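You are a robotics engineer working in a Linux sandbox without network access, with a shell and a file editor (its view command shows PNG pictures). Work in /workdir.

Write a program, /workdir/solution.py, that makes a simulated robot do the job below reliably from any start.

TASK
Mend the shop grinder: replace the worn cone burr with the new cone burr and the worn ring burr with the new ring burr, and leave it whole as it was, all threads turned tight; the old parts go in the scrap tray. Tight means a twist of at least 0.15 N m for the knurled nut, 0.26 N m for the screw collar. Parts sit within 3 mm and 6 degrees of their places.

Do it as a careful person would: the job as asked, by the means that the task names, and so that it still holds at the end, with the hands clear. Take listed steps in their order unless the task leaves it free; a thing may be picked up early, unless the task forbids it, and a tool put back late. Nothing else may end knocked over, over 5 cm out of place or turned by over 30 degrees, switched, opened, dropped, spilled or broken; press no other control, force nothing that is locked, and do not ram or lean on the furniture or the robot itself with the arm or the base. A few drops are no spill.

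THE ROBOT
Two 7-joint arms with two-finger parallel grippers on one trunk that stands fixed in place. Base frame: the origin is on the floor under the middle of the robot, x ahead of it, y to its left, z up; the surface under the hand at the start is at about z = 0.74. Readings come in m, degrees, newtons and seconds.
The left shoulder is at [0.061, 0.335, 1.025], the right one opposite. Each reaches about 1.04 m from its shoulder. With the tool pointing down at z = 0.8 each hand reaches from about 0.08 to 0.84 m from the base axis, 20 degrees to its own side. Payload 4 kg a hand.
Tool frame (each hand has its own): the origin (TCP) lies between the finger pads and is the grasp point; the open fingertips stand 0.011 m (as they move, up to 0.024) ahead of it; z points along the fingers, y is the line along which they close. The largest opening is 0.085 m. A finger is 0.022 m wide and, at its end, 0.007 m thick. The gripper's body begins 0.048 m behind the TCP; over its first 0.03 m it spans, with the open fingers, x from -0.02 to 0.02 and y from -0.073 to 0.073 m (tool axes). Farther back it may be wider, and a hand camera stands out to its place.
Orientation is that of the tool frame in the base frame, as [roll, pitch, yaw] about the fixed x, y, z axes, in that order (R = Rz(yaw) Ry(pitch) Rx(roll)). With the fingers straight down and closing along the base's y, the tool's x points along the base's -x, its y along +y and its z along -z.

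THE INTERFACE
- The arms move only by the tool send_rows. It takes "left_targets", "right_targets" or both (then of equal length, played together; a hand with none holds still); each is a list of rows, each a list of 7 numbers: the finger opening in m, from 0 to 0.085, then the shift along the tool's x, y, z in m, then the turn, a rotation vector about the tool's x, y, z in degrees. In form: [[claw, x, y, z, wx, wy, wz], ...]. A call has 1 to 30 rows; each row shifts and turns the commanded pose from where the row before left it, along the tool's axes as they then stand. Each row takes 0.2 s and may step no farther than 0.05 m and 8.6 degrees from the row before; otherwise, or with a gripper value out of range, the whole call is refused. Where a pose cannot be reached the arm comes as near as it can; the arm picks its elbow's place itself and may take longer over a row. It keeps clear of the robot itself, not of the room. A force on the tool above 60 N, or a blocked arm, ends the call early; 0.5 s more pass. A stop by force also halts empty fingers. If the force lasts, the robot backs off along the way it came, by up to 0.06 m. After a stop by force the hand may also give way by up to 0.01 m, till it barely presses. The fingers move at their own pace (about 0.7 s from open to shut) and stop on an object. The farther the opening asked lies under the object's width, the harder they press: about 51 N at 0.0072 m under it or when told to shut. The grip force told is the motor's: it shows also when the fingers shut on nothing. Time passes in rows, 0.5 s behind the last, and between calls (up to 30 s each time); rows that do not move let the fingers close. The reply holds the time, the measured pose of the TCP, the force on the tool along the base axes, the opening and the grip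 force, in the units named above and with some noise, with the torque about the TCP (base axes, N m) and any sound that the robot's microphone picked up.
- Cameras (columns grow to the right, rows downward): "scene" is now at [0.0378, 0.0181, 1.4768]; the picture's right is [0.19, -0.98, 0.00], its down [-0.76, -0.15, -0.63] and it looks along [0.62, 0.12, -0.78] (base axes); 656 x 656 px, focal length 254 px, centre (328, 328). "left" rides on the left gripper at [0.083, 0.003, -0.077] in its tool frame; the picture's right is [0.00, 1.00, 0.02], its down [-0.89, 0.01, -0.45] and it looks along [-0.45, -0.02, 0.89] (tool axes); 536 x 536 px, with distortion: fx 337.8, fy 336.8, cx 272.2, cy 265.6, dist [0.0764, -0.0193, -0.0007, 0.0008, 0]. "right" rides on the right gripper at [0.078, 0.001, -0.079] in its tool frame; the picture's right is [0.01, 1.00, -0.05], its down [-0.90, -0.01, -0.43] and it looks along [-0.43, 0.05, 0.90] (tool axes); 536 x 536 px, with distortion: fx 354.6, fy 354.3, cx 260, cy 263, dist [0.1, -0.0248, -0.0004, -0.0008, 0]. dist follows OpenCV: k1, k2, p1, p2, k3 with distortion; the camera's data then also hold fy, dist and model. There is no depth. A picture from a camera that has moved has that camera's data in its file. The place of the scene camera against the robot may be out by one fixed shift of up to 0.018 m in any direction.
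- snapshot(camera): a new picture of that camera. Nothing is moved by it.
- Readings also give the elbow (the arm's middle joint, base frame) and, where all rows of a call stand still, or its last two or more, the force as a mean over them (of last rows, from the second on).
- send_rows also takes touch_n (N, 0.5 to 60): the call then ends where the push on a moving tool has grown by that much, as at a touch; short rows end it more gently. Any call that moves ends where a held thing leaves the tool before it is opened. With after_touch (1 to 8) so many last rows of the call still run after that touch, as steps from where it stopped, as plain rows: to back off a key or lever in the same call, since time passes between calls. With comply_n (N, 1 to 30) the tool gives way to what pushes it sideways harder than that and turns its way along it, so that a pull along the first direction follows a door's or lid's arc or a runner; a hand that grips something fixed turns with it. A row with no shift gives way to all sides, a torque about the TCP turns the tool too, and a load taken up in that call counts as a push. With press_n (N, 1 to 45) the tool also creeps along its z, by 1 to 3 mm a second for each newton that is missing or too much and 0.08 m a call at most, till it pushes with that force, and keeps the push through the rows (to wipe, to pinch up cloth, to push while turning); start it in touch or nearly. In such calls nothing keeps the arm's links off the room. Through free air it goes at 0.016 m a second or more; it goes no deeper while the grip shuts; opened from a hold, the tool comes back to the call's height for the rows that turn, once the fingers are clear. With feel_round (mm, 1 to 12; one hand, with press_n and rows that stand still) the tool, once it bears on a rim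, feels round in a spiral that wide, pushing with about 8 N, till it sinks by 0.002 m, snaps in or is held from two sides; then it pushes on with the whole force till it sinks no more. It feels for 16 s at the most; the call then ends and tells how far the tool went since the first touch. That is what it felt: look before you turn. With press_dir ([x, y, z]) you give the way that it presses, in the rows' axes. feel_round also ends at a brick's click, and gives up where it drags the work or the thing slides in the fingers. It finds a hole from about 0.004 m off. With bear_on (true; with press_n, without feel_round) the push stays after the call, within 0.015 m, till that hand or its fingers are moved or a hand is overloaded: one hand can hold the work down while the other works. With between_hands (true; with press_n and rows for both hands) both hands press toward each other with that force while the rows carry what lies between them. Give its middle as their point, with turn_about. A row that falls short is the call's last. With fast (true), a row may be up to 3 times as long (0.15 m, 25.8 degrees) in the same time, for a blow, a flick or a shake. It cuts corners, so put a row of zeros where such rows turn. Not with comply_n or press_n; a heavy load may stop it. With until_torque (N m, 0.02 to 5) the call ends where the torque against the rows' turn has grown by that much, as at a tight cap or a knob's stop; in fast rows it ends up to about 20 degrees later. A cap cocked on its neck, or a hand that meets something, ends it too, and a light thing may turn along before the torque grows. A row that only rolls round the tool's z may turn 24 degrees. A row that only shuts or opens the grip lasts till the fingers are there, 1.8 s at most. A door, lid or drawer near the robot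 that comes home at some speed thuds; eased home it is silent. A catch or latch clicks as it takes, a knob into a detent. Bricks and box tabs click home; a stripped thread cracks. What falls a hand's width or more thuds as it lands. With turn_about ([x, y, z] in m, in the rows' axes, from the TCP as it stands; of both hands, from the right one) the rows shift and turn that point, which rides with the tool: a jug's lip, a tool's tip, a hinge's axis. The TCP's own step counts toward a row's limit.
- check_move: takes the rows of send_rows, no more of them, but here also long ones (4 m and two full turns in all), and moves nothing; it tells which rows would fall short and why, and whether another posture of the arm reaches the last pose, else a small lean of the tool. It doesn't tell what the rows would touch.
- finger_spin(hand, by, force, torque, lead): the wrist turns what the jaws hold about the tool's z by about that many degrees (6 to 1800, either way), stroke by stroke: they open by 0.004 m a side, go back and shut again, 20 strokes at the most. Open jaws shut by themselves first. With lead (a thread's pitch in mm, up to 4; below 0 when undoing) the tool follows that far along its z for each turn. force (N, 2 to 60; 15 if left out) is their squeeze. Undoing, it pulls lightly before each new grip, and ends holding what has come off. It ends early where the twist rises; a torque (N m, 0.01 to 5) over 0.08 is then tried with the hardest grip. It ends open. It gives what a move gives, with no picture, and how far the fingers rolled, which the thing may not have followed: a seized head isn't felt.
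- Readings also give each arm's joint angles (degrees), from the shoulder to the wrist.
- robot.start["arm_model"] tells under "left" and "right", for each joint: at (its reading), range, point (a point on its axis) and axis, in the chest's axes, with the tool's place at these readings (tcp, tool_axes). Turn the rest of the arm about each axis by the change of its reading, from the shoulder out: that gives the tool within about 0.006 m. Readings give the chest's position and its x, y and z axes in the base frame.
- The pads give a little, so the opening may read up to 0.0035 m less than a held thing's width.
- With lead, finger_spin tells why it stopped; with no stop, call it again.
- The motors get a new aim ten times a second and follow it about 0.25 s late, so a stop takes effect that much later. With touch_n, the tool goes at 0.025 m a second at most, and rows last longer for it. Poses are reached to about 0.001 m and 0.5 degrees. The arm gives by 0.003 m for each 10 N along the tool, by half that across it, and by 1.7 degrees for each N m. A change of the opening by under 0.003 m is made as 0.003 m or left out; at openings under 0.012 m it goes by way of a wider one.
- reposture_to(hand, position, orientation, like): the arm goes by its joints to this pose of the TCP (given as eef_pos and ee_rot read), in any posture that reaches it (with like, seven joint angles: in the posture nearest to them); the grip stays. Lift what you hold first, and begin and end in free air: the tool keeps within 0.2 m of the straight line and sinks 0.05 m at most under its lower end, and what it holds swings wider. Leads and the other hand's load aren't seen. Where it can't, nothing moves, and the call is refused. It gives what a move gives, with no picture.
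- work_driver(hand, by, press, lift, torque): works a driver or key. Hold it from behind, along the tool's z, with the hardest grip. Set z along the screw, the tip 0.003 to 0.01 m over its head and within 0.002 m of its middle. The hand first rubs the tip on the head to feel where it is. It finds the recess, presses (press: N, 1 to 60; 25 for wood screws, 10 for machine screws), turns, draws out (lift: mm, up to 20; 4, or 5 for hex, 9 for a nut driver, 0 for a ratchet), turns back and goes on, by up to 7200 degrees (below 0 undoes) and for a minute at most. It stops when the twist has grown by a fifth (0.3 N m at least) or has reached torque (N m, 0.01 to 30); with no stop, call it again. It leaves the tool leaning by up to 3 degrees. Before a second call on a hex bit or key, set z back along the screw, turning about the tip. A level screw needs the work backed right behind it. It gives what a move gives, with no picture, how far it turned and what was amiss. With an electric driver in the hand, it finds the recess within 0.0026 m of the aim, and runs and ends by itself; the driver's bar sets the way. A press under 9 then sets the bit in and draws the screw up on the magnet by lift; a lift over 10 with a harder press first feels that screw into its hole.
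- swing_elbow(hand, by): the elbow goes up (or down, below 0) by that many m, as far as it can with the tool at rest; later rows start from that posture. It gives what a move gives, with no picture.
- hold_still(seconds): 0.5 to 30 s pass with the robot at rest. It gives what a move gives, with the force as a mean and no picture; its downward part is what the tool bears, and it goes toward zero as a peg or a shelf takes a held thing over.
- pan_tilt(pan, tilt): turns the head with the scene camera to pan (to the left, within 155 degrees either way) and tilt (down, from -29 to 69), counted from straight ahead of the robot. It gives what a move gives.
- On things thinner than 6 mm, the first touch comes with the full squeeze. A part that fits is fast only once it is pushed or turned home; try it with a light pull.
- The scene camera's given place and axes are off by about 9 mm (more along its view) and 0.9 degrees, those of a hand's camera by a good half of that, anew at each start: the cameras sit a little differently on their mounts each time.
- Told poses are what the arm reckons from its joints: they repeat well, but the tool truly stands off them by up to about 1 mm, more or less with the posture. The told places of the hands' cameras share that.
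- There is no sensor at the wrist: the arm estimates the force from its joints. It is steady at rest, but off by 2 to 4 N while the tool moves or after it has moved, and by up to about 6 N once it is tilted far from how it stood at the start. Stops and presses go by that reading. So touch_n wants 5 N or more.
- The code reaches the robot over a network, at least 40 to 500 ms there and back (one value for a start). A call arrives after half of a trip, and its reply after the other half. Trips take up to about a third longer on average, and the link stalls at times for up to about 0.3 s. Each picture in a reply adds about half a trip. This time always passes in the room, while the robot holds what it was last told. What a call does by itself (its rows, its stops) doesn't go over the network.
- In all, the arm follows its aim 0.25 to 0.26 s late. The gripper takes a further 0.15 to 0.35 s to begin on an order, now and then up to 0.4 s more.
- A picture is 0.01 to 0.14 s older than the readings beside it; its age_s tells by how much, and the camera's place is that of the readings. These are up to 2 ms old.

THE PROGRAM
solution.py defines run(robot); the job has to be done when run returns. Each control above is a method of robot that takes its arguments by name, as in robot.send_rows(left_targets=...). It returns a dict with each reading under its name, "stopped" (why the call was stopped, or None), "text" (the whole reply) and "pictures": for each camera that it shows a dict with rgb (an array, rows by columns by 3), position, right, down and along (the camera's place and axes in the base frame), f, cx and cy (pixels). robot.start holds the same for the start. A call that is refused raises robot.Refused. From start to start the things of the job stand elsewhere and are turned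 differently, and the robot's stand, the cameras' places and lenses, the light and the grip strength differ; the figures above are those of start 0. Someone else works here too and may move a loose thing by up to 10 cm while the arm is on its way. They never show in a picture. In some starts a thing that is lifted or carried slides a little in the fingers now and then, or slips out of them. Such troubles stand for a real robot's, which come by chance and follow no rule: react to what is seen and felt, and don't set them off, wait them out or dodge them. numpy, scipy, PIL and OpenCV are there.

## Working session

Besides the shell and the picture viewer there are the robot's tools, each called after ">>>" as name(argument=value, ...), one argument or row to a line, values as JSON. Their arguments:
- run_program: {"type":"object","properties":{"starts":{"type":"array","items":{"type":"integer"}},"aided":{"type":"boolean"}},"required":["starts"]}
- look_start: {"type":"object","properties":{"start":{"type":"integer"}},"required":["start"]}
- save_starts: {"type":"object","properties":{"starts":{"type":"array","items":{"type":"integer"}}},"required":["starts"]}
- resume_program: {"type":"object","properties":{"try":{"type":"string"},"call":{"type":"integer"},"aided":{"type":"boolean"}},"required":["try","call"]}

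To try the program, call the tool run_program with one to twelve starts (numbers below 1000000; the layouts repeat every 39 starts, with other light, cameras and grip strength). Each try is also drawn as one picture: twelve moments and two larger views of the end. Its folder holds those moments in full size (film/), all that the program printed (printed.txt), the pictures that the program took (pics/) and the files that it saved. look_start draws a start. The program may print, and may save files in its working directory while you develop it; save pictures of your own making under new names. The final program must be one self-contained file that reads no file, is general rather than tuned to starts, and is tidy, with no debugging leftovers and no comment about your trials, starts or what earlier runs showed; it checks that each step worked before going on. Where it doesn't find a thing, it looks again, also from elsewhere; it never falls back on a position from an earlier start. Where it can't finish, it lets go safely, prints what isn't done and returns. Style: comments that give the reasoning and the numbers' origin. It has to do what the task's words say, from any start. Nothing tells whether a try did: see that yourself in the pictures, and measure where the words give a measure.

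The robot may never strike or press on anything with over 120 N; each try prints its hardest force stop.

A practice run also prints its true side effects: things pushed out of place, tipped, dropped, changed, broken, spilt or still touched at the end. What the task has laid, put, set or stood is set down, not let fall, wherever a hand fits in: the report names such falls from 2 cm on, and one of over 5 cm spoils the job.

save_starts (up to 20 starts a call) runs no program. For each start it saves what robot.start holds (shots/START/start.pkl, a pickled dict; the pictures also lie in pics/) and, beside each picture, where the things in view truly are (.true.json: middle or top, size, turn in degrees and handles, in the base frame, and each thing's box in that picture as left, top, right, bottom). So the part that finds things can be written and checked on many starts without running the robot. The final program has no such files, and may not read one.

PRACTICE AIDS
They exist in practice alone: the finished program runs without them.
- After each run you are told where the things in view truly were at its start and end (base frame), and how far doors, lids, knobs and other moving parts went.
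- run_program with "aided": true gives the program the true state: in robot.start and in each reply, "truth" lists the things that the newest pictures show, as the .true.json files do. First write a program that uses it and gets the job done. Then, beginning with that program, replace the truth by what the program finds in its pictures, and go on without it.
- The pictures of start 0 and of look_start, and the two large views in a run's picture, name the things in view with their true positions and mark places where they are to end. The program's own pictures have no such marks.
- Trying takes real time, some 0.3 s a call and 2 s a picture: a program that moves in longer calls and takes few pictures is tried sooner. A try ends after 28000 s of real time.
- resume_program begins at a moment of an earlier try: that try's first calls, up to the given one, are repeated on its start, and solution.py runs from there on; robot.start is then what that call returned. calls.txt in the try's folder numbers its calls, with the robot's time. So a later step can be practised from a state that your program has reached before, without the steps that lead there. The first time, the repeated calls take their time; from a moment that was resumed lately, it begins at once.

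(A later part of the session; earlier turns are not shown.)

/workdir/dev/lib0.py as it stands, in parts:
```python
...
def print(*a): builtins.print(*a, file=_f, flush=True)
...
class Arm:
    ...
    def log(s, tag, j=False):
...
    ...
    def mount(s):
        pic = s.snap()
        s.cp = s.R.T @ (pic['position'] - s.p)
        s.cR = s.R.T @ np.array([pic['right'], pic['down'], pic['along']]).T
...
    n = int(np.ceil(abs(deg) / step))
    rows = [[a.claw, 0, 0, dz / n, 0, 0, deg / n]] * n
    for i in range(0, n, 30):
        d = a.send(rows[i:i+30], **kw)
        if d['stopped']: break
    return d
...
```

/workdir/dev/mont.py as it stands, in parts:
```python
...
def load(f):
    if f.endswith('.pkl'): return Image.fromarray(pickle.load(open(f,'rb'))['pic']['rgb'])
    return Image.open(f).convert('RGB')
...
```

View /workdir/pics/a.png

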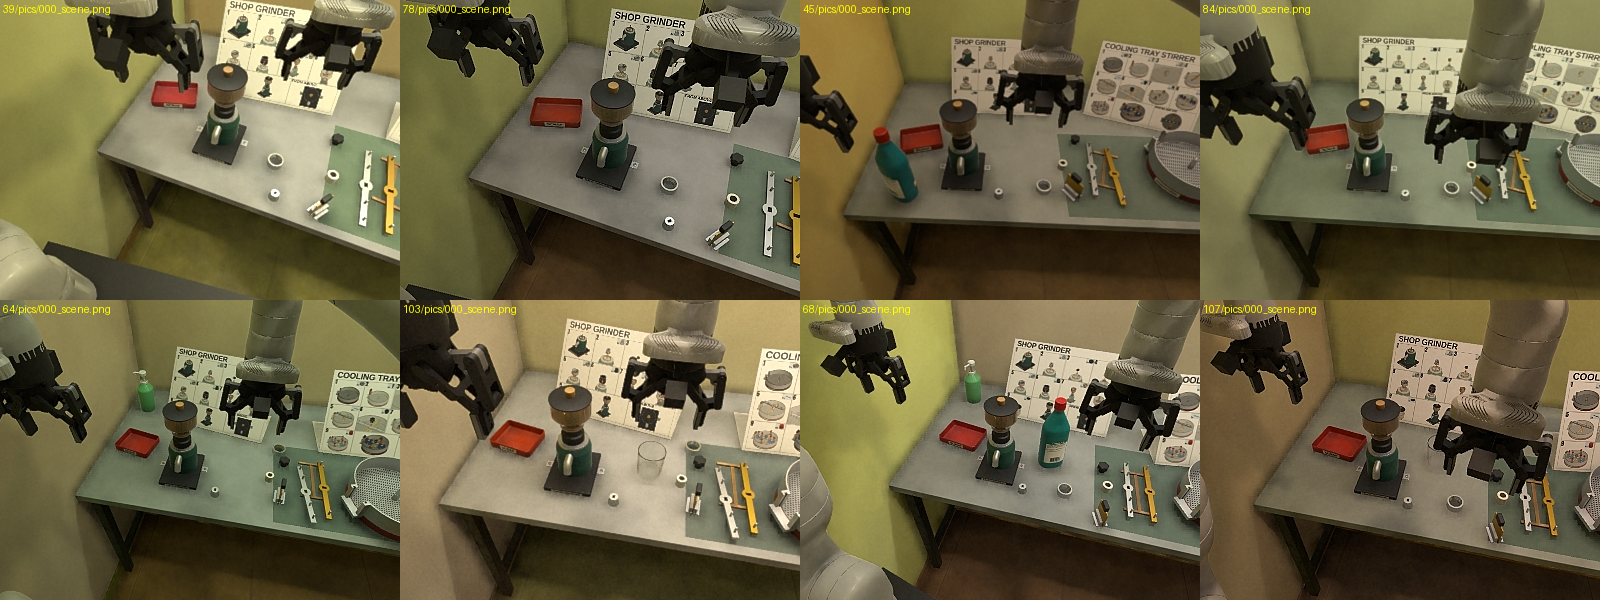

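```bash
cd /workdir
python3 - <<'E'
import pickle,glob,numpy as np
from scipy.spatial.transform import Rotation as Rot
A=[];B=[]
for f in glob.glob('runs/00[5679]*/*.pkl')+glob.glob('runs/01*/*.pkl'):
    d=pickle.load(open(f,'rb')); p=d['pic']; C=np.array([p['right'],p['down'],p['along']]).T
    A.append(C.T@(d['p']-p['position'])*1000); B.append(d['R'].T@C)
A=np.array(A); print(len(A),A.mean(0),A.std(0))
m=Rot.from_matrix(B).mean(); print((Rot.from_matrix(B)*m.inv()).as_rotvec(degrees=True).std(0)); print(-m.apply(A.mean(0)))
E
mkdir -p dev/src; cat > dev/src/10_view.py <<'E'
import cv2
import numpy as np
from scipy import ndimage
from scipy.optimize import least_squares
from scipy.spatial.transform import Rotation

MM = 0.001
UP = np.array([0.0, 0.0, 1.0])


def at(xy, z):
    return np.array([xy[0], xy[1], z], float)


def bearing(degrees):
    """Level unit vector that points this many degrees left of the base's x."""
    return np.array([np.cos(np.radians(degrees)), np.sin(np.radians(degrees)), 0.0])


def wrap(degrees, period=360.0):
    return (degrees + period / 2) % period - period / 2


def turn(vector):
    """Rotation matrix of a rotation vector in degrees."""
    return Rotation.from_rotvec(vector, degrees=True).as_matrix()


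def rim(centre, radius, angles):
    """Points of a level circle."""
    return centre + np.multiply.outer(radius, np.stack([np.cos(angles), np.sin(angles), 0 * angles], -1))


class Grid:
    """Square cells on a level plane; the first index runs along x, the second along y."""

    def __init__(self, centre, half, cell):
        self.cell = cell
        n = np.round(np.broadcast_to(half, 2) / cell).astype(int)
        self.corner = np.asarray(centre[:2]) - n * cell
        self.shape = tuple(2 * n + 1)
        self.xy = self.corner + cell * np.stack(np.indices(self.shape), -1)

    def points(self, z):
        return np.dstack([self.xy, np.full(self.shape, z)])

    def index(self, points):
        ij = np.round((np.asarray(points)[..., :2] - self.corner) / self.cell).astype(int)
        ij = np.clip(ij, 0, np.array(self.shape) - 1)
        return ij[..., 0], ij[..., 1]

    def best(self, score):
        ij = np.unravel_index(np.argmax(score), self.shape)
        return self.xy[ij], score[ij]


class View:
    """A picture with its camera.

    `mount` is how far the camera truly sits from its told place: a shift (m) and a turn (degrees)
    in its own axes. All views of one camera share the array, so a calibration corrects them all.
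    """

    def __init__(self, picture, mount=np.zeros(6)):
        self.rgb = np.asarray(picture["rgb"], np.uint8)
        self.told_place = np.asarray(picture["position"], float)
        self.told_axes = np.array([picture["right"], picture["down"], picture["along"]], float).T
        self.focal = np.array([picture["f"], picture.get("fy", picture["f"])], float)
        self.middle = np.array([picture["cx"], picture["cy"]], float)
        self.dist = np.asarray(picture.get("dist", np.zeros(5)), float)
        self.mount = mount
        self._tone = None

    @property
    def place(self):
        return self.told_place + self.told_axes @ self.mount[:3]

    @property
    def axes(self):
        return self.told_axes @ turn(self.mount[3:])

    @property
    def tone(self):
        """Logarithm of the colours: its differences do not depend on exposure or colour cast."""
        if self._tone is None:
            self._tone = np.log(cv2.GaussianBlur(self.rgb.astype(np.float32), (0, 0), 0.7) + 12)
        return self._tone

    def project(self, points):
        """Pixels of points; those behind the camera or far outside its lens land off the picture."""
        q = (np.asarray(points) - self.place) @ self.axes
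        depth = np.maximum(q[..., 2], 1e-3)
        x, y = q[..., 0] / depth, q[..., 1] / depth
        r2 = x * x + y * y
        k1, k2, p1, p2, k3 = self.dist
        gain = 1 + r2 * (k1 + r2 * (k2 + r2 * k3))
        u = x * gain + 2 * p1 * x * y + p2 * (r2 + 2 * x * x)
        v = y * gain + 2 * p2 * x * y + p1 * (r2 + 2 * y * y)
        pixels = np.stack([u, v], -1) * self.focal + self.middle
        return np.where((r2 < 3)[..., None], pixels, -99.0)

    def rays(self, pixels):
        """Directions of pixels in the camera's own axes."""
        lens = np.array([[self.focal[0], 0, self.middle[0]], [0, self.focal[1], self.middle[1]], [0, 0, 1]])
        flat = cv2.undistortPoints(np.asarray(pixels, float).reshape(-1, 1, 2), lens, self.dist)[:, 0]
        return np.column_stack([flat, np.ones(len(flat))])

    def hit(self, rays, z):
        """Where rays meet the level plane at height z."""
        place, rays = self.place, rays @ self.axes.T
        return place + rays * ((z - place[2]) / rays[:, 2:])

    def sample(self, image, points):
        """Values of an image of this view at a 2-d array of points, and which of them it shows."""
        pixels = self.project(points).astype(np.float32)
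        shown = np.all((pixels > 1) & (pixels < np.array(image.shape[1::-1]) - 2), -1)
        return cv2.remap(image, pixels, None, cv2.INTER_LINEAR, borderMode=cv2.BORDER_REPLICATE), shown


def find_lid(view, z, centre, half):
    """Best match on the plane z for the hopper lid: a warm bright knob amid an even dark disc."""
    grid = Grid(centre, half, 3 * MM)
    tone, shown = view.sample(view.tone, grid.points(z))
    tone = cv2.GaussianBlur(tone, (0, 0), 1.2)
    red, warmth = tone[..., 0], tone[..., 0] - tone[..., 2]
    yellow = tone[..., 1] - tone[..., 2]
    # 36 mm out lies clear of the knob (12 mm, and leaning in a slanted view) and inside the rim (52 mm).
    steps = np.round(rim(0, 36 * MM / grid.cell, np.arange(12) * np.pi / 6)[:, :2]).astype(int)
    reds, warmths, yellows = (np.sort([np.roll(layer, step, (0, 1)) for step in steps], 0)
                              for layer in (red, warmth, yellow))
    score = np.minimum.reduce([red - reds[-2], warmth - warmths[-2], 2 * (yellow - yellows[-2])])
    score -= warmths[-2] - warmths[1]
    return grid.best(np.where(shown, score, -1))
E
cat > dev/t_lid.py <<'E'
import pickle,json,glob,time
exec(open('dev/src/10_view.py').read())
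def truth(s):
    th={}
    for c in ('scene','left','right'):
        for t in json.load(open(f'shots/{s}/pics/000_{c}.true.json'))['things']: th[t['name']]=t
    return th
o=[]
for s in sorted(int(p.split('/')[1]) for p in glob.glob('shots/*')):
    d=pickle.load(open(f'shots/{s}/start.pkl','rb')); T=truth(s)
    v=View(d['pictures']['scene'])
    xy,sc=find_lid(v,1.0,[0.55,0.15],[0.35,0.6])
    g=np.array(T['hopper lid']['centre'])
    # second best: paint over the lid
    px=v.project(g); v2=View(d['pictures']['scene']); v2.rgb=v2.rgb.copy(); cv2.circle(v2.rgb,tuple(px.astype(int).tolist()),18,(40,40,40),-1)
    o.append(f"{s}:{np.round((xy-g[:2])*1000).astype(int)} {sc:.2f}/{find_lid(v2,1.0,[0.55,0.15],[0.35,0.6])[1]:.2f}")
print(' | '.join(o))
E
python3 dev/t_lid.py
```

```text
43 [ -0.10685512  40.31630047 105.70212698] [0.25770708 0.17335686 0.17642658]
[0.05662754 0.04321152 0.03094318]
[ 83.51435433   2.21434001 -76.28108853]
0:[-290 -349] 0.28/0.28 | 1:[-317 -355] 0.35/0.35 | 2:[-3  5] 0.38/0.13 | 3:[22 13] 0.36/0.09 | 4:[35  7] 0.31/0.02 | 5:[-5  8] 0.44/0.28 | 6:[-260 -385] 0.06/0.06 | 7:[ -6 -12] 0.29/0.13 | 8:[15  3] 0.36/0.04 | 9:[13  2] 0.36/0.14 | 10:[63 31] 0.29/0.26 | 11:[44 24] 0.46/0.38 | 12:[41  7] 0.30/0.18 | 13:[0 3] 0.34/0.29 | 14:[36 35] 0.46/0.17 | 15:[  9 -14] 0.51/0.34 | 16:[43 29] 0.27/0.08 | 17:[-1 -3] 0.32/0.21 | 18:[ 8 13] 0.40/0.21 | 19:[35  2] 0.29/0.18 | 20:[-275 -373] 0.29/0.29 | 21:[24 16] 0.51/0.20 | 22:[6 3] 0.40/0.09 | 23:[ 4 17] 0.35/0.14 | 24:[-248 -438] 0.38/0.38 | 25:[7 8] 0.19/0.04 | 26:[ 4 10] 0.19/0.13 | 27:[21  4] 0.17/0.08 | 28:[36  3] 0.51/0.02 | 29:[44 42] 0.27/0.10 | 30:[28  0] 0.31/0.26 | 31:[-4  9] 0.37/0.31 | 32:[34 10] 0.41/0.34 | 33:[24  4] 0.32/0.06 | 34:[ -26 -458] 0.38/0.38 | 35:[153 236] 0.14/0.14 | 36:[52 20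] 0.35/0.09 | 37:[ 14 -26] 0.20/0.11 | 38:[13 -1] 0.42/0.24 | 39:[-290 -352] 0.17/0.17 | 45:[-281 -370] 0.16/0.16 | 64:[28  8] 0.32/0.03 | 68:[50 18] 0.37/0.16 | 78:[-11   2] 0.36/0.21 | 84:[-269 -376] 0.24/0.24 | 103:[52 20] 0.32/0.03 | 107:[11 21] 0.35/0.11
```

```bash
cd /workdir; cat > dev/t_lid2.py <<'E'
exec(open('dev/t_lid.py').read().split('o=[]')[0])
from PIL import Image
W=Image.new('RGB',(16*120,3*240))
for i,s in enumerate(sorted(int(p.split('/')[1]) for p in glob.glob('shots/*'))):
    d=pickle.load(open(f'shots/{s}/start.pkl','rb')); T=truth(s)
    v=View(d['pictures']['scene']); g=np.array(T['hopper lid']['centre']); u=v.project(g).astype(int)
    W.paste(Image.fromarray(v.rgb).crop((u[0]-35,u[1]-30,u[0]+35,u[1]+110)).resize((120,240),Image.LANCZOS),((i%16)*120,(i//16)*240))
W.save('pics/a.png')
E
python3 dev/t_lid2.py
```

```text
(no output)
```

View /workdir/pics/a.png

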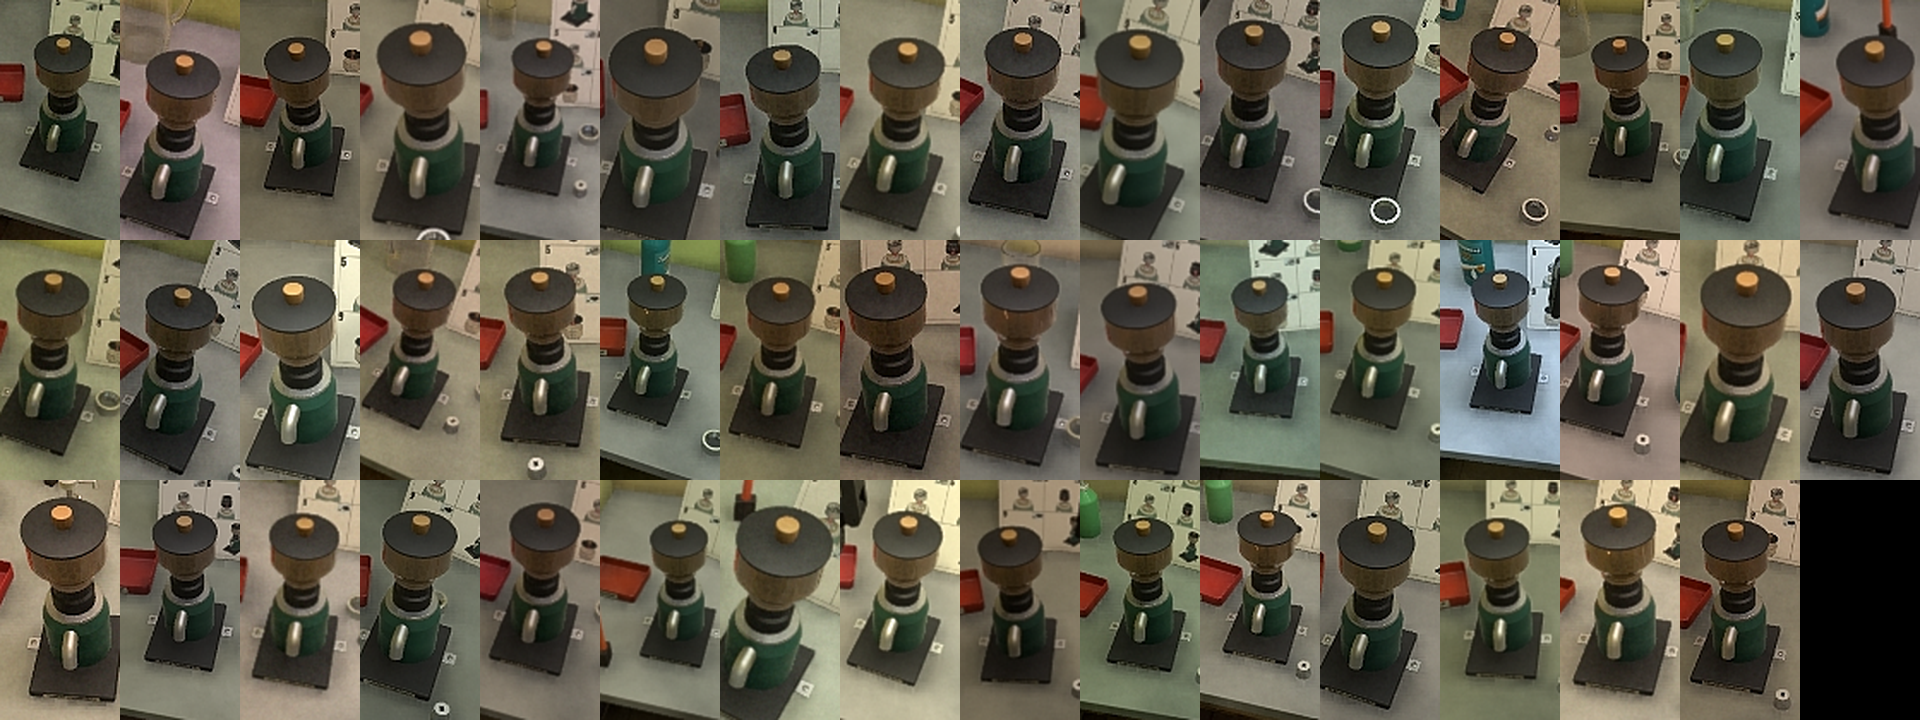

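```bash
cd /workdir && ls && ls dev dev/src runs && cat dev/src/10_view.py
```

```text
dev
pics
runs
shots
solution.py
start0
dev:
lay.py
lib0.py
mont.py
p1.py
p10.py
p2.py
p3.py
p4.py
p5.py
p6.py
p7.py
p8.py
p9.py
src
t_lid.py
t_lid2.py

dev/src:
10_view.py

runs:
003_start5
004_start0
005_start0
006_start0
007_start0
008_start0
009_start0
010_start0
011_start0
012_start0
013_start0
014_start0
import cv2
import numpy as np
from scipy import ndimage
from scipy.optimize import least_squares
from scipy.spatial.transform import Rotation

MM = 0.001
UP = np.array([0.0, 0.0, 1.0])


def at(xy, z):
    return np.array([xy[0], xy[1], z], float)


def bearing(degrees):
    """Level unit vector that points this many degrees left of the base's x."""
    return np.array([np.cos(np.radians(degrees)), np.sin(np.radians(degrees)), 0.0])


def wrap(degrees, period=360.0):
    return (degrees + period / 2) % period - period / 2


def turn(vector):
    """Rotation matrix of a rotation vector in degrees."""
    return Rotation.from_rotvec(vector, degrees=True).as_matrix()


def rim(centre, radius, angles):
    """Points of a level circle."""
    return centre + np.multiply.outer(radius, np.stack([np.cos(angles), np.sin(angles), 0 * angles], -1))


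class Grid:
    """Square cells on a level plane; the first index runs along x, the second along y."""

    def __init__(self, centre, half, cell):
        self.cell = cell
        n = np.round(np.broadcast_to(half, 2) / cell).astype(int)
        self.corner = np.asarray(centre[:2]) - n * cell
        self.shape = tuple(2 * n + 1)
        self.xy = self.corner + cell * np.stack(np.indices(self.shape), -1)

    def points(self, z):
        return np.dstack([self.xy, np.full(self.shape, z)])

    def index(self, points):
        ij = np.round((np.asarray(points)[..., :2] - self.corner) / self.cell).astype(int)
        ij = np.clip(ij, 0, np.array(self.shape) - 1)
        return ij[..., 0], ij[..., 1]

    def best(self, score):
        ij = np.unravel_index(np.argmax(score), self.shape)
        return self.xy[ij], score[ij]


class View:
    """A picture with its camera.

    `mount` is how far the camera truly sits from its told place: a shift (m) and a turn (degrees)
    in its own axes. All views of one camera share the array, so a calibration corrects them all.
    """

    def __init__(self, picture, mount=np.zeros(6)):
        self.rgb = np.asarray(picture["rgb"], np.uint8)
        self.told_place = np.asarray(picture["position"], float)
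        self.told_axes = np.array([picture["right"], picture["down"], picture["along"]], float).T
        self.focal = np.array([picture["f"], picture.get("fy", picture["f"])], float)
        self.middle = np.array([picture["cx"], picture["cy"]], float)
        self.dist = np.asarray(picture.get("dist", np.zeros(5)), float)
        self.mount = mount
        self._tone = None

    @property
    def place(self):
        return self.told_place + self.told_axes @ self.mount[:3]

    @property
    def axes(self):
        return self.told_axes @ turn(self.mount[3:])

    @property
    def tone(self):
        """Logarithm of the colours: its differences do not depend on exposure or colour cast."""
        if self._tone is None:
            self._tone = np.log(cv2.GaussianBlur(self.rgb.astype(np.float32), (0, 0), 0.7) + 12)
        return self._tone

    def project(self, points):
        """Pixels of points; those behind the camera or far outside its lens land off the picture."""
        q = (np.asarray(points) - self.place) @ self.axes
        depth = np.maximum(q[..., 2], 1e-3)
        x, y = q[..., 0] / depth, q[..., 1] / depth
        r2 = x * x + y * y
        k1, k2, p1, p2, k3 = self.dist
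        gain = 1 + r2 * (k1 + r2 * (k2 + r2 * k3))
        u = x * gain + 2 * p1 * x * y + p2 * (r2 + 2 * x * x)
        v = y * gain + 2 * p2 * x * y + p1 * (r2 + 2 * y * y)
        pixels = np.stack([u, v], -1) * self.focal + self.middle
        return np.where((r2 < 3)[..., None], pixels, -99.0)

    def rays(self, pixels):
        """Directions of pixels in the camera's own axes."""
        lens = np.array([[self.focal[0], 0, self.middle[0]], [0, self.focal[1], self.middle[1]], [0, 0, 1]])
        flat = cv2.undistortPoints(np.asarray(pixels, float).reshape(-1, 1, 2), lens, self.dist)[:, 0]
        return np.column_stack([flat, np.ones(len(flat))])

    def hit(self, rays, z):
        """Where rays meet the level plane at height z."""
        place, rays = self.place, rays @ self.axes.T
        return place + rays * ((z - place[2]) / rays[:, 2:])

    def sample(self, image, points):
        """Values of an image of this view at a 2-d array of points, and which of them it shows."""
        pixels = self.project(points).astype(np.float32)
        shown = np.all((pixels > 1) & (pixels < np.array(image.shape[1::-1]) - 2), -1)
        return cv2.remap(image, pixels, None, cv2.INTER_LINEAR, borderMode=cv2.BORDER_REPLICATE), shown


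def find_lid(view, z, centre, half):
    """Best match on the plane z for the hopper lid: a warm bright knob amid an even dark disc."""
    grid = Grid(centre, half, 3 * MM)
    tone, shown = view.sample(view.tone, grid.points(z))
    tone = cv2.GaussianBlur(tone, (0, 0), 1.2)
    red, warmth = tone[..., 0], tone[..., 0] - tone[..., 2]
    yellow = tone[..., 1] - tone[..., 2]
    # 36 mm out lies clear of the knob (12 mm, and leaning in a slanted view) and inside the rim (52 mm).
    steps = np.round(rim(0, 36 * MM / grid.cell, np.arange(12) * np.pi / 6)[:, :2]).astype(int)
    reds, warmths, yellows = (np.sort([np.roll(layer, step, (0, 1)) for step in steps], 0)
                              for layer in (red, warmth, yellow))
    score = np.minimum.reduce([red - reds[-2], warmth - warmths[-2], 2 * (yellow - yellows[-2])])
    score -= warmths[-2] - warmths[1]
    return grid.best(np.where(shown, score, -1))
```

```bash
cd /workdir && cat dev/lib0.py && cat dev/p10.py && cat dev/t_lid.py && cat dev/lay.py && cat dev/mont.py
```

```text
import numpy as np, cv2, pickle
from scipy.spatial.transform import Rotation as Rot

_f = open('log.txt', 'w')
import builtins
def print(*a): builtins.print(*a, file=_f, flush=True)
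Z = np.array([0, 0, 1.])
def down(yaw=0.0):
    """fingers down, camera on the side opposite to heading yaw"""
    return Rot.from_euler('z', yaw, degrees=True).as_matrix() @ np.diag([-1., 1., -1.])

class Arm:
    def __init__(s, robot, side):
        s.r, s.side = robot, side
        s.take(robot.start)
        s.claw = min(0.085, s.width)
        if s.grip > 3: s.claw = max(0, s.width - 0.004)
        s.sync()
    def sync(s):
        s.q, s.Q = s.p.copy(), s.R.copy()
    def take(s, d):
        s.d = d
        s.p = np.array(d[s.side + '_eef_pos'])
        s.R = Rot.from_euler('xyz', d[s.side + '_ee_rot'], degrees=True).as_matrix()
        s.width = d[s.side + '_gripper_width']
        s.grip = d[s.side + '_grip_force']
        s.F = np.array(d[s.side + '_contact_force'])
        s.T = np.array(d[s.side + '_wrist_torque'])
        return d
    def log(s, tag, j=False):
        extra = [l for l in s.d['text'].split('\n') if not l.startswith(('left_', 'right_', 'chest', 'head', 'clock', 'left joints allow','right joints allow','stops so far')) and l != s.d['stopped']]
        print(f"{tag}: t={s.d['clock']} p={s.p} rot={s.d[s.side+'_ee_rot']} w={s.width} g={s.grip} F={s.F} T={s.T} {s.d[s.side+'_joint angles'] if j else ''} {s.d['stopped'] or ''} {extra or ''}")
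    def send(s, rows, **kw):
        out = []; q, Q = s.q, s.Q; u, U = s.q, s.Q
        for r in rows:
            q = q + Q @ r[1:4]; Q = Q @ Rot.from_rotvec(r[4:], degrees=True).as_matrix()
            dp = np.round(U.T @ (q - u), 4); dw = np.round(Rot.from_matrix(U.T @ Q).as_rotvec(degrees=True), 2)
            u = u + U @ dp; U = U @ Rot.from_rotvec(dw, degrees=True).as_matrix()
            out.append([r[0], *dp, *dw])
        rows = out
        d = s.take(s.r.send_rows(**{s.side + '_targets': [[float(x) for x in r] for r in rows]}, **kw))
        for r in rows:
            s.q = s.q + s.Q @ r[1:4]
            s.Q = s.Q @ Rot.from_rotvec(r[4:], degrees=True).as_matrix()
        if d['stopped'] and "row's line" in d['stopped'] and 'touch_n' in kw: s.q[2] = s.p[2]
        elif d['stopped'] or 'out of reach' in d['text'] or 'press_n' in kw or 'comply_n' in kw: s.sync()
        return d
    def spin(s, **kw):
        s.take(s.r.finger_spin(hand=s.side, **kw)); s.sync(); s.claw = min(0.085, s.width - (0.004 if s.grip > 3 else 0))
    def rows(s, p, R=None, step=0.04, turn=8.0):
        R = s.Q if R is None else R
        p = np.asarray(p, float)
        w = Rot.from_matrix(s.Q.T @ R).as_rotvec()
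        n = int(max(1, np.ceil(np.linalg.norm(p - s.q) / step), np.ceil(np.degrees(np.linalg.norm(w)) / turn)))
        out = []
        for i in range(n):
            Ri = s.Q @ Rot.from_rotvec(w * i / n).as_matrix()
            out.append([s.claw, *(Ri.T @ (p - s.q) / n), *(np.degrees(w) / n)])
        return out
    def move(s, p, R=None, step=0.04, turn=8.0, **kw):
        rows = s.rows(p, R, step, turn)
        for i in range(0, len(rows), 30):
            d = s.send(rows[i:i + 30], **kw)
            if d['stopped']: break
        return d
    def az(s, p):
        return np.degrees(np.arctan2(p[1] - (0.33 if s.side == 'left' else -0.33), p[0] - 0.06))
    def yaw(s):
        return np.degrees(np.arctan2(s.R[1, 1], s.R[0, 1])) - 90
    def go(s, p, yaw, **kw):
        p = np.asarray(p, float)
        y0 = s.az(s.p) + (s.yaw() - s.az(s.p)) % 360
        y1 = s.az(p) + (yaw - s.az(p)) % 360
        n = int(abs(y1 - y0) // 170) + 1
        p0 = s.q
        for i in range(1, n + 1):
            d = s.move(p0 + (p - p0) * i / n, down(y0 + (y1 - y0) * i / n), **kw)
        return d
    def jaw(s, w, n=1):
        s.claw = w
        return s.send([[w, 0, 0, 0, 0, 0, 0]] * n)
    def snap(s, name=None):
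        d = s.r.snapshot(camera=s.side)
        pic = d['pictures'][s.side]
        if name:
            pickle.dump(dict(pic=pic, p=s.p, R=s.R, truth=d.get('truth')), open(name + '.pkl', 'wb'))
        s.truth = d.get('truth')
        return pic
    def mount(s):
        pic = s.snap()
        s.cp = s.R.T @ (pic['position'] - s.p)
        s.cR = s.R.T @ np.array([pic['right'], pic['down'], pic['along']]).T
    def look_pose(s, target, dist, yaw, elev):
        """camera looks along heading yaw, elev degrees below the horizon"""
        a = s.cR[:, 2]
        own = np.degrees(np.arctan2(a[2], -a[0]))
        R = Rot.from_euler('z', yaw, degrees=True).as_matrix() @ Rot.from_euler('y', elev - own, degrees=True).as_matrix() @ down()
        cam = np.asarray(target) - dist * (R @ a)
        return cam - R @ s.cp, R

SKIP = {'tumbler', 'white bush', 'steel arm', 'chaff brush', 'washing-up liquid', 'outlet gate', 'slotted block', 'leaflet', 'star knob', 'thick bleach bottle', 'wooden ribs', 'brass arm', 'scrap tray'}
_last = {}
def show(truth):
    for t in truth or []:
        if t['name'] not in SKIP: 
            line = ' '.join(str(v) for k, v in t.items() if k != 'box')
            if _last.get(t['name']) != line: print('   ', line)
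            _last[t['name']] = line

def roll(a, deg, dz=0.0, step=8.5, **kw):
    n = int(np.ceil(abs(deg) / step))
    rows = [[a.claw, 0, 0, dz / n, 0, 0, deg / n]] * n
    for i in range(0, n, 30):
        d = a.send(rows[i:i+30], **kw)
        if d['stopped']: break
    return d
def tr(a): show(a.d.get('truth'))
def unscrew(a, w, n, pitch):
    a.go(a.q, a.az(a.q)+45)
    for i in range(n):
        a.jaw(w-0.008)
        roll(a,-270,-pitch*.75)
        z=a.p[2]; q=a.q.copy()
        a.move(q+Z*0.003); a.log('pull',1); tr(a)
        if a.p[2]-z>0.002: return True
        a.move(q)
        a.jaw(w+0.012); roll(a,270)
def run(robot):
    a = Arm(robot, 'left'); a.claw=0.012; tr(a); print('----')
    G = np.array([0.5995,0.1057,0])
    a.jaw(0.033); a.spin(by=120,force=40,torque=0.35,lead=1); a.log('nut'); tr(a)
    a.move(G+Z*0.95); a.jaw(0.065)
    P=np.array([0.5365,-0.068,0])
    a.go(P+Z*0.95,110); a.move(P+Z*0.80); a.move(P+Z*0.773); a.jaw(0.037); a.log('ring'); a.move(P+Z*0.96); a.go(G+Z*0.96,160); a.move(G+Z*0.91,step=0.01); tr(a)
    a.move(G+Z*0.884,touch_n=6); a.log('in'); tr(a); a.jaw(0.07); a.move(G+Z*0.95); tr(a); a.snap('a0')
    P=np.array([0.4592,0.1989,0])
    a.go(P+Z*0.95,160); a.move(P+Z*0.82); a.move(P+Z*0.79); a.jaw(0.043); a.log('collar'); a.move(P+Z*0.97); a.go(G+Z*0.97,290); a.move(G+Z*0.93,step=0.01); tr(a)
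    a.move(G+Z*0.905,touch_n=6); a.log('in'); tr(a)
    a.move(a.q-Z*0.0015)
    for i in range(12):
        d=roll(a,255,0.00053,until_torque=0.25); a.log('roll'); tr(a)
        if d['stopped']: break
        a.jaw(0.064); roll(a,-255); a.jaw(0.043)
    a.jaw(0.064); a.spin(by=120,force=40,torque=0.5,lead=0.75); a.log('collar'); tr(a)
    a.jaw(0)
    for i in range(5): roll(a,2); a.log('tw'); tr(a)
    a.jaw(0.07); a.move(G+Z*0.97); tr(a)
    R = down(120); off = R[:,1]*0.0478
    if off[0]>0: off=-off
    P=np.array([0.6205,0.2505,0]); a.claw=0.025
    a.go(P+off+Z*0.97,120); a.move(P+off+Z*0.86); a.move(P+off+Z*0.826,step=0.01); a.jaw(0); a.log('hopper'); tr(a); a.move(P+off+Z*1.01); a.move(G+off+Z*1.01); tr(a)
    a.move(G+off+Z*0.978,touch_n=6); a.log('in'); tr(a); a.jaw(0.025); a.move(G+off+Z*1.03); tr(a)
    P=np.array([0.52,0.32,0]); a.claw=0.045
    a.move(P+Z*1.03); a.move(P+Z*0.8); a.move(P+Z*0.778); a.jaw(0.016); a.move(P+Z*1.04); a.move(G+Z*1.04); tr(a); a.move(G+Z*1.008,touch_n=6); a.log('in'); a.jaw(0.045); a.move(G+Z*1.07); tr(a)
    a.move([0.45,0.2,1.12])
import pickle,json,glob,time
exec(open('dev/src/10_view.py').read())
def truth(s):
    th={}
    for c in ('scene','left','right'):
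        for t in json.load(open(f'shots/{s}/pics/000_{c}.true.json'))['things']: th[t['name']]=t
    return th
o=[]
for s in sorted(int(p.split('/')[1]) for p in glob.glob('shots/*')):
    d=pickle.load(open(f'shots/{s}/start.pkl','rb')); T=truth(s)
    v=View(d['pictures']['scene'])
    xy,sc=find_lid(v,1.0,[0.55,0.15],[0.35,0.6])
    g=np.array(T['hopper lid']['centre'])
    # second best: paint over the lid
    px=v.project(g); v2=View(d['pictures']['scene']); v2.rgb=v2.rgb.copy(); cv2.circle(v2.rgb,tuple(px.astype(int).tolist()),18,(40,40,40),-1)
    o.append(f"{s}:{np.round((xy-g[:2])*1000).astype(int)} {sc:.2f}/{find_lid(v2,1.0,[0.55,0.15],[0.35,0.6])[1]:.2f}")
print(' | '.join(o))
import json,pickle,glob
names=set()
for s in range(39):
    th={}
    for c in ('scene','left','right'):
        for t in json.load(open(f'shots/{s}/pics/000_{c}.true.json'))['things']: th[t['name']]=t
    d=pickle.load(open(f'shots/{s}/start.pkl','rb'))
    def f(n):
        t=th.get(n)
        if not t: return n+' ?'
        return f"{n.split()[-2][:4]} {t.get('centre',t.get('top'))} {t['size']} {t['yaw']:.0f} {t.get('tilt','')}"
    print(s,'|',' | '.join(f(n) for n in ['screw collar','new cone burr','new ring burr','scrap tray']))
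    names|=set(th)
    print('      ',[k for k in th if k not in ['screw collar','new cone burr','new ring burr','scrap tray','bean hopper','hopper lid']], d['left_eef_pos'],d['right_eef_pos'],d['head pan, tilt'])
print(names)
import sys
from PIL import Image, ImageDraw
import pickle, os
def load(f):
    if f.endswith('.pkl'): return Image.fromarray(pickle.load(open(f,'rb'))['pic']['rgb'])
    return Image.open(f).convert('RGB')
out=sys.argv[1]; cols=int(sys.argv[2]); size=int(sys.argv[3]); fs=sys.argv[4:]
crop=None
if fs[0].startswith('crop='): crop=tuple(map(int,fs[0][5:].split(','))); fs=fs[1:]
ims=[load(f) for f in fs]
if crop: ims=[i.crop(crop) for i in ims]
h=int(size*ims[0].size[1]/ims[0].size[0])
W=Image.new('RGB',(cols*size,((len(ims)+cols-1)//cols)*h))
for i,im in enumerate(ims):
    im=im.resize((size,h),Image.LANCZOS); ImageDraw.Draw(im).text((3,3),'/'.join(fs[i].split('/')[1:]),fill=(255,255,0))
    W.paste(im,((i%cols)*size,(i//cols)*h))
W.save(out)
```

```bash
cd /workdir && cat dev/t_lid2.py; ls runs/014_start0 runs/005_start0 runs/005_start0/pics runs/006_start0 runs/009_start0 runs/010_start0 runs/011_start0 runs/012_start0 runs/004_start0 runs/003_start5; cat shots/0/pics/000_scene.true.json | head -80
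```

```text
exec(open('dev/t_lid.py').read().split('o=[]')[0])
from PIL import Image
W=Image.new('RGB',(16*120,3*240))
for i,s in enumerate(sorted(int(p.split('/')[1]) for p in glob.glob('shots/*'))):
    d=pickle.load(open(f'shots/{s}/start.pkl','rb')); T=truth(s)
    v=View(d['pictures']['scene']); g=np.array(T['hopper lid']['centre']); u=v.project(g).astype(int)
    W.paste(Image.fromarray(v.rgb).crop((u[0]-35,u[1]-30,u[0]+35,u[1]+110)).resize((120,240),Image.LANCZOS),((i%16)*120,(i//16)*240))
W.save('pics/a.png')
runs/003_start5:
calls.txt
film
film.png
gr0.pkl
gr1.pkl
gr2.pkl
leaf0.pkl
leaf1.pkl
leaf2.pkl
leaf3.pkl
leaf4.pkl
part0.pkl
part1.pkl
part2.pkl
part3.pkl
pics
printed.txt
solution.py

runs/004_start0:
calls.txt
film
film.png
h0.pkl
h1.pkl
h2.pkl
lid0.pkl
lid1.pkl
lid2.pkl
lid3.pkl
lid4.pkl
pics
printed.txt
solution.py

runs/005_start0:
calls.txt
film
film.png
h0.pkl
h1.pkl
h2.pkl
lid0.pkl
lid1.pkl
lid2.pkl
lid3.pkl
lid4.pkl
log.txt
pics
printed.txt
solution.py

runs/005_start0/pics:
000_left.json
000_left.png
000_right.json
000_right.png
000_scene.json
000_scene.png
005_left.json
005_left.png
008_left.json
008_left.png
011_left.json
011_left.png
013_left.json
013_left.png
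020_left.json
020_left.png
025_left.json
025_left.png
028_left.json
028_left.png
030_left.json
030_left.png

runs/006_start0:
a0.pkl
a1.pkl
a2.pkl
a3.pkl
a4.pkl
a5.pkl
a6.pkl
a7.pkl
calls.txt
film
film.png
log.txt
pics
printed.txt
solution.py

runs/009_start0:
a0.pkl
a1.pkl
a2.pkl
a3.pkl
a4.pkl
a5.pkl
calls.txt
film
film.png
log.txt
pics
printed.txt
solution.py

runs/010_start0:
a0.pkl
a1.pkl
a2.pkl
a3.pkl
a4.pkl
a5.pkl
calls.txt
film
film.png
log.txt
pics
printed.txt
solution.py

runs/011_start0:
a0.pkl
a1.pkl
a2.pkl
a3.pkl
a4.pkl
a5.pkl
a6.pkl
a7.pkl
calls.txt
film
film.png
log.txt
pics
printed.txt
solution.py

runs/012_start0:
a0.pkl
calls.txt
film
film.png
log.txt
pics
printed.txt
solution.py

runs/014_start0:
a0.pkl
calls.txt
film
film.png
log.txt
pics
printed.txt
solution.py
{"time_s": 0.0, "things": [{"name": "new cone burr", "centre": [0.427, -0.076, 0.752], "size": [0.03, 0.03, 0.024], "yaw": 128.0, "tilt": 0, "foot_top_z": [0.74, 0.764], "box": [377, 374, 387, 385]}, {"name": "new ring burr", "centre": [0.537, -0.068, 0.751], "size": [0.045, 0.046, 0.022], "yaw": 138.0, "tilt": 0, "foot_top_z": [0.74, 0.762], "box": [375, 343, 389, 358]}, {"name": "bean hopper", "centre": [0.6, 0.106, 0.939], "size": [0.1, 0.1, 0.087], "yaw": -98.0, "tilt": 0, "foot_top_z": [0.896, 0.982], "box": [320, 287, 352, 307]}, {"name": "hopper lid", "centre": [0.6, 0.106, 0.992], "size": [0.104, 0.104, 0.031], "yaw": -98.0, "tilt": 0, "foot_top_z": [0.976, 1.007], "box": [319, 270, 353, 293]}, {"name": "screw collar", "centre": [0.6, 0.106, 0.88], "size": [0.06, 0.06, 0.048], "yaw": -98.0, "tilt": 0, "foot_top_z": [0.856, 0.904], "box": [327, 303, 345, 317]}, {"name": "scrap tray", "top": [0.73, 0.3, 0.743], "size": [0.144, 0.095], "yaw": -81.0}, {"name": "outlet gate", "centre": [0.414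, -0.195, 0.782], "size": [0.013, 0.058, 0.076], "yaw": -134.0, "tilt": 0, "foot_top_z": [0.743, 0.82], "box": [413, 375, 432, 395]}, {"name": "slotted block", "centre": [0.414, -0.195, 0.751], "size": [0.034, 0.048, 0.023], "yaw": -134.0, "tilt": 0, "foot_top_z": [0.74, 0.763], "box": [411, 382, 430, 398]}, {"name": "white bush", "centre": [0.523, -0.228, 0.753], "size": [0.031, 0.031, 0.026], "yaw": -120.0, "tilt": 0, "foot_top_z": [0.74, 0.766], "box": [424, 355, 436, 367]}]}
```

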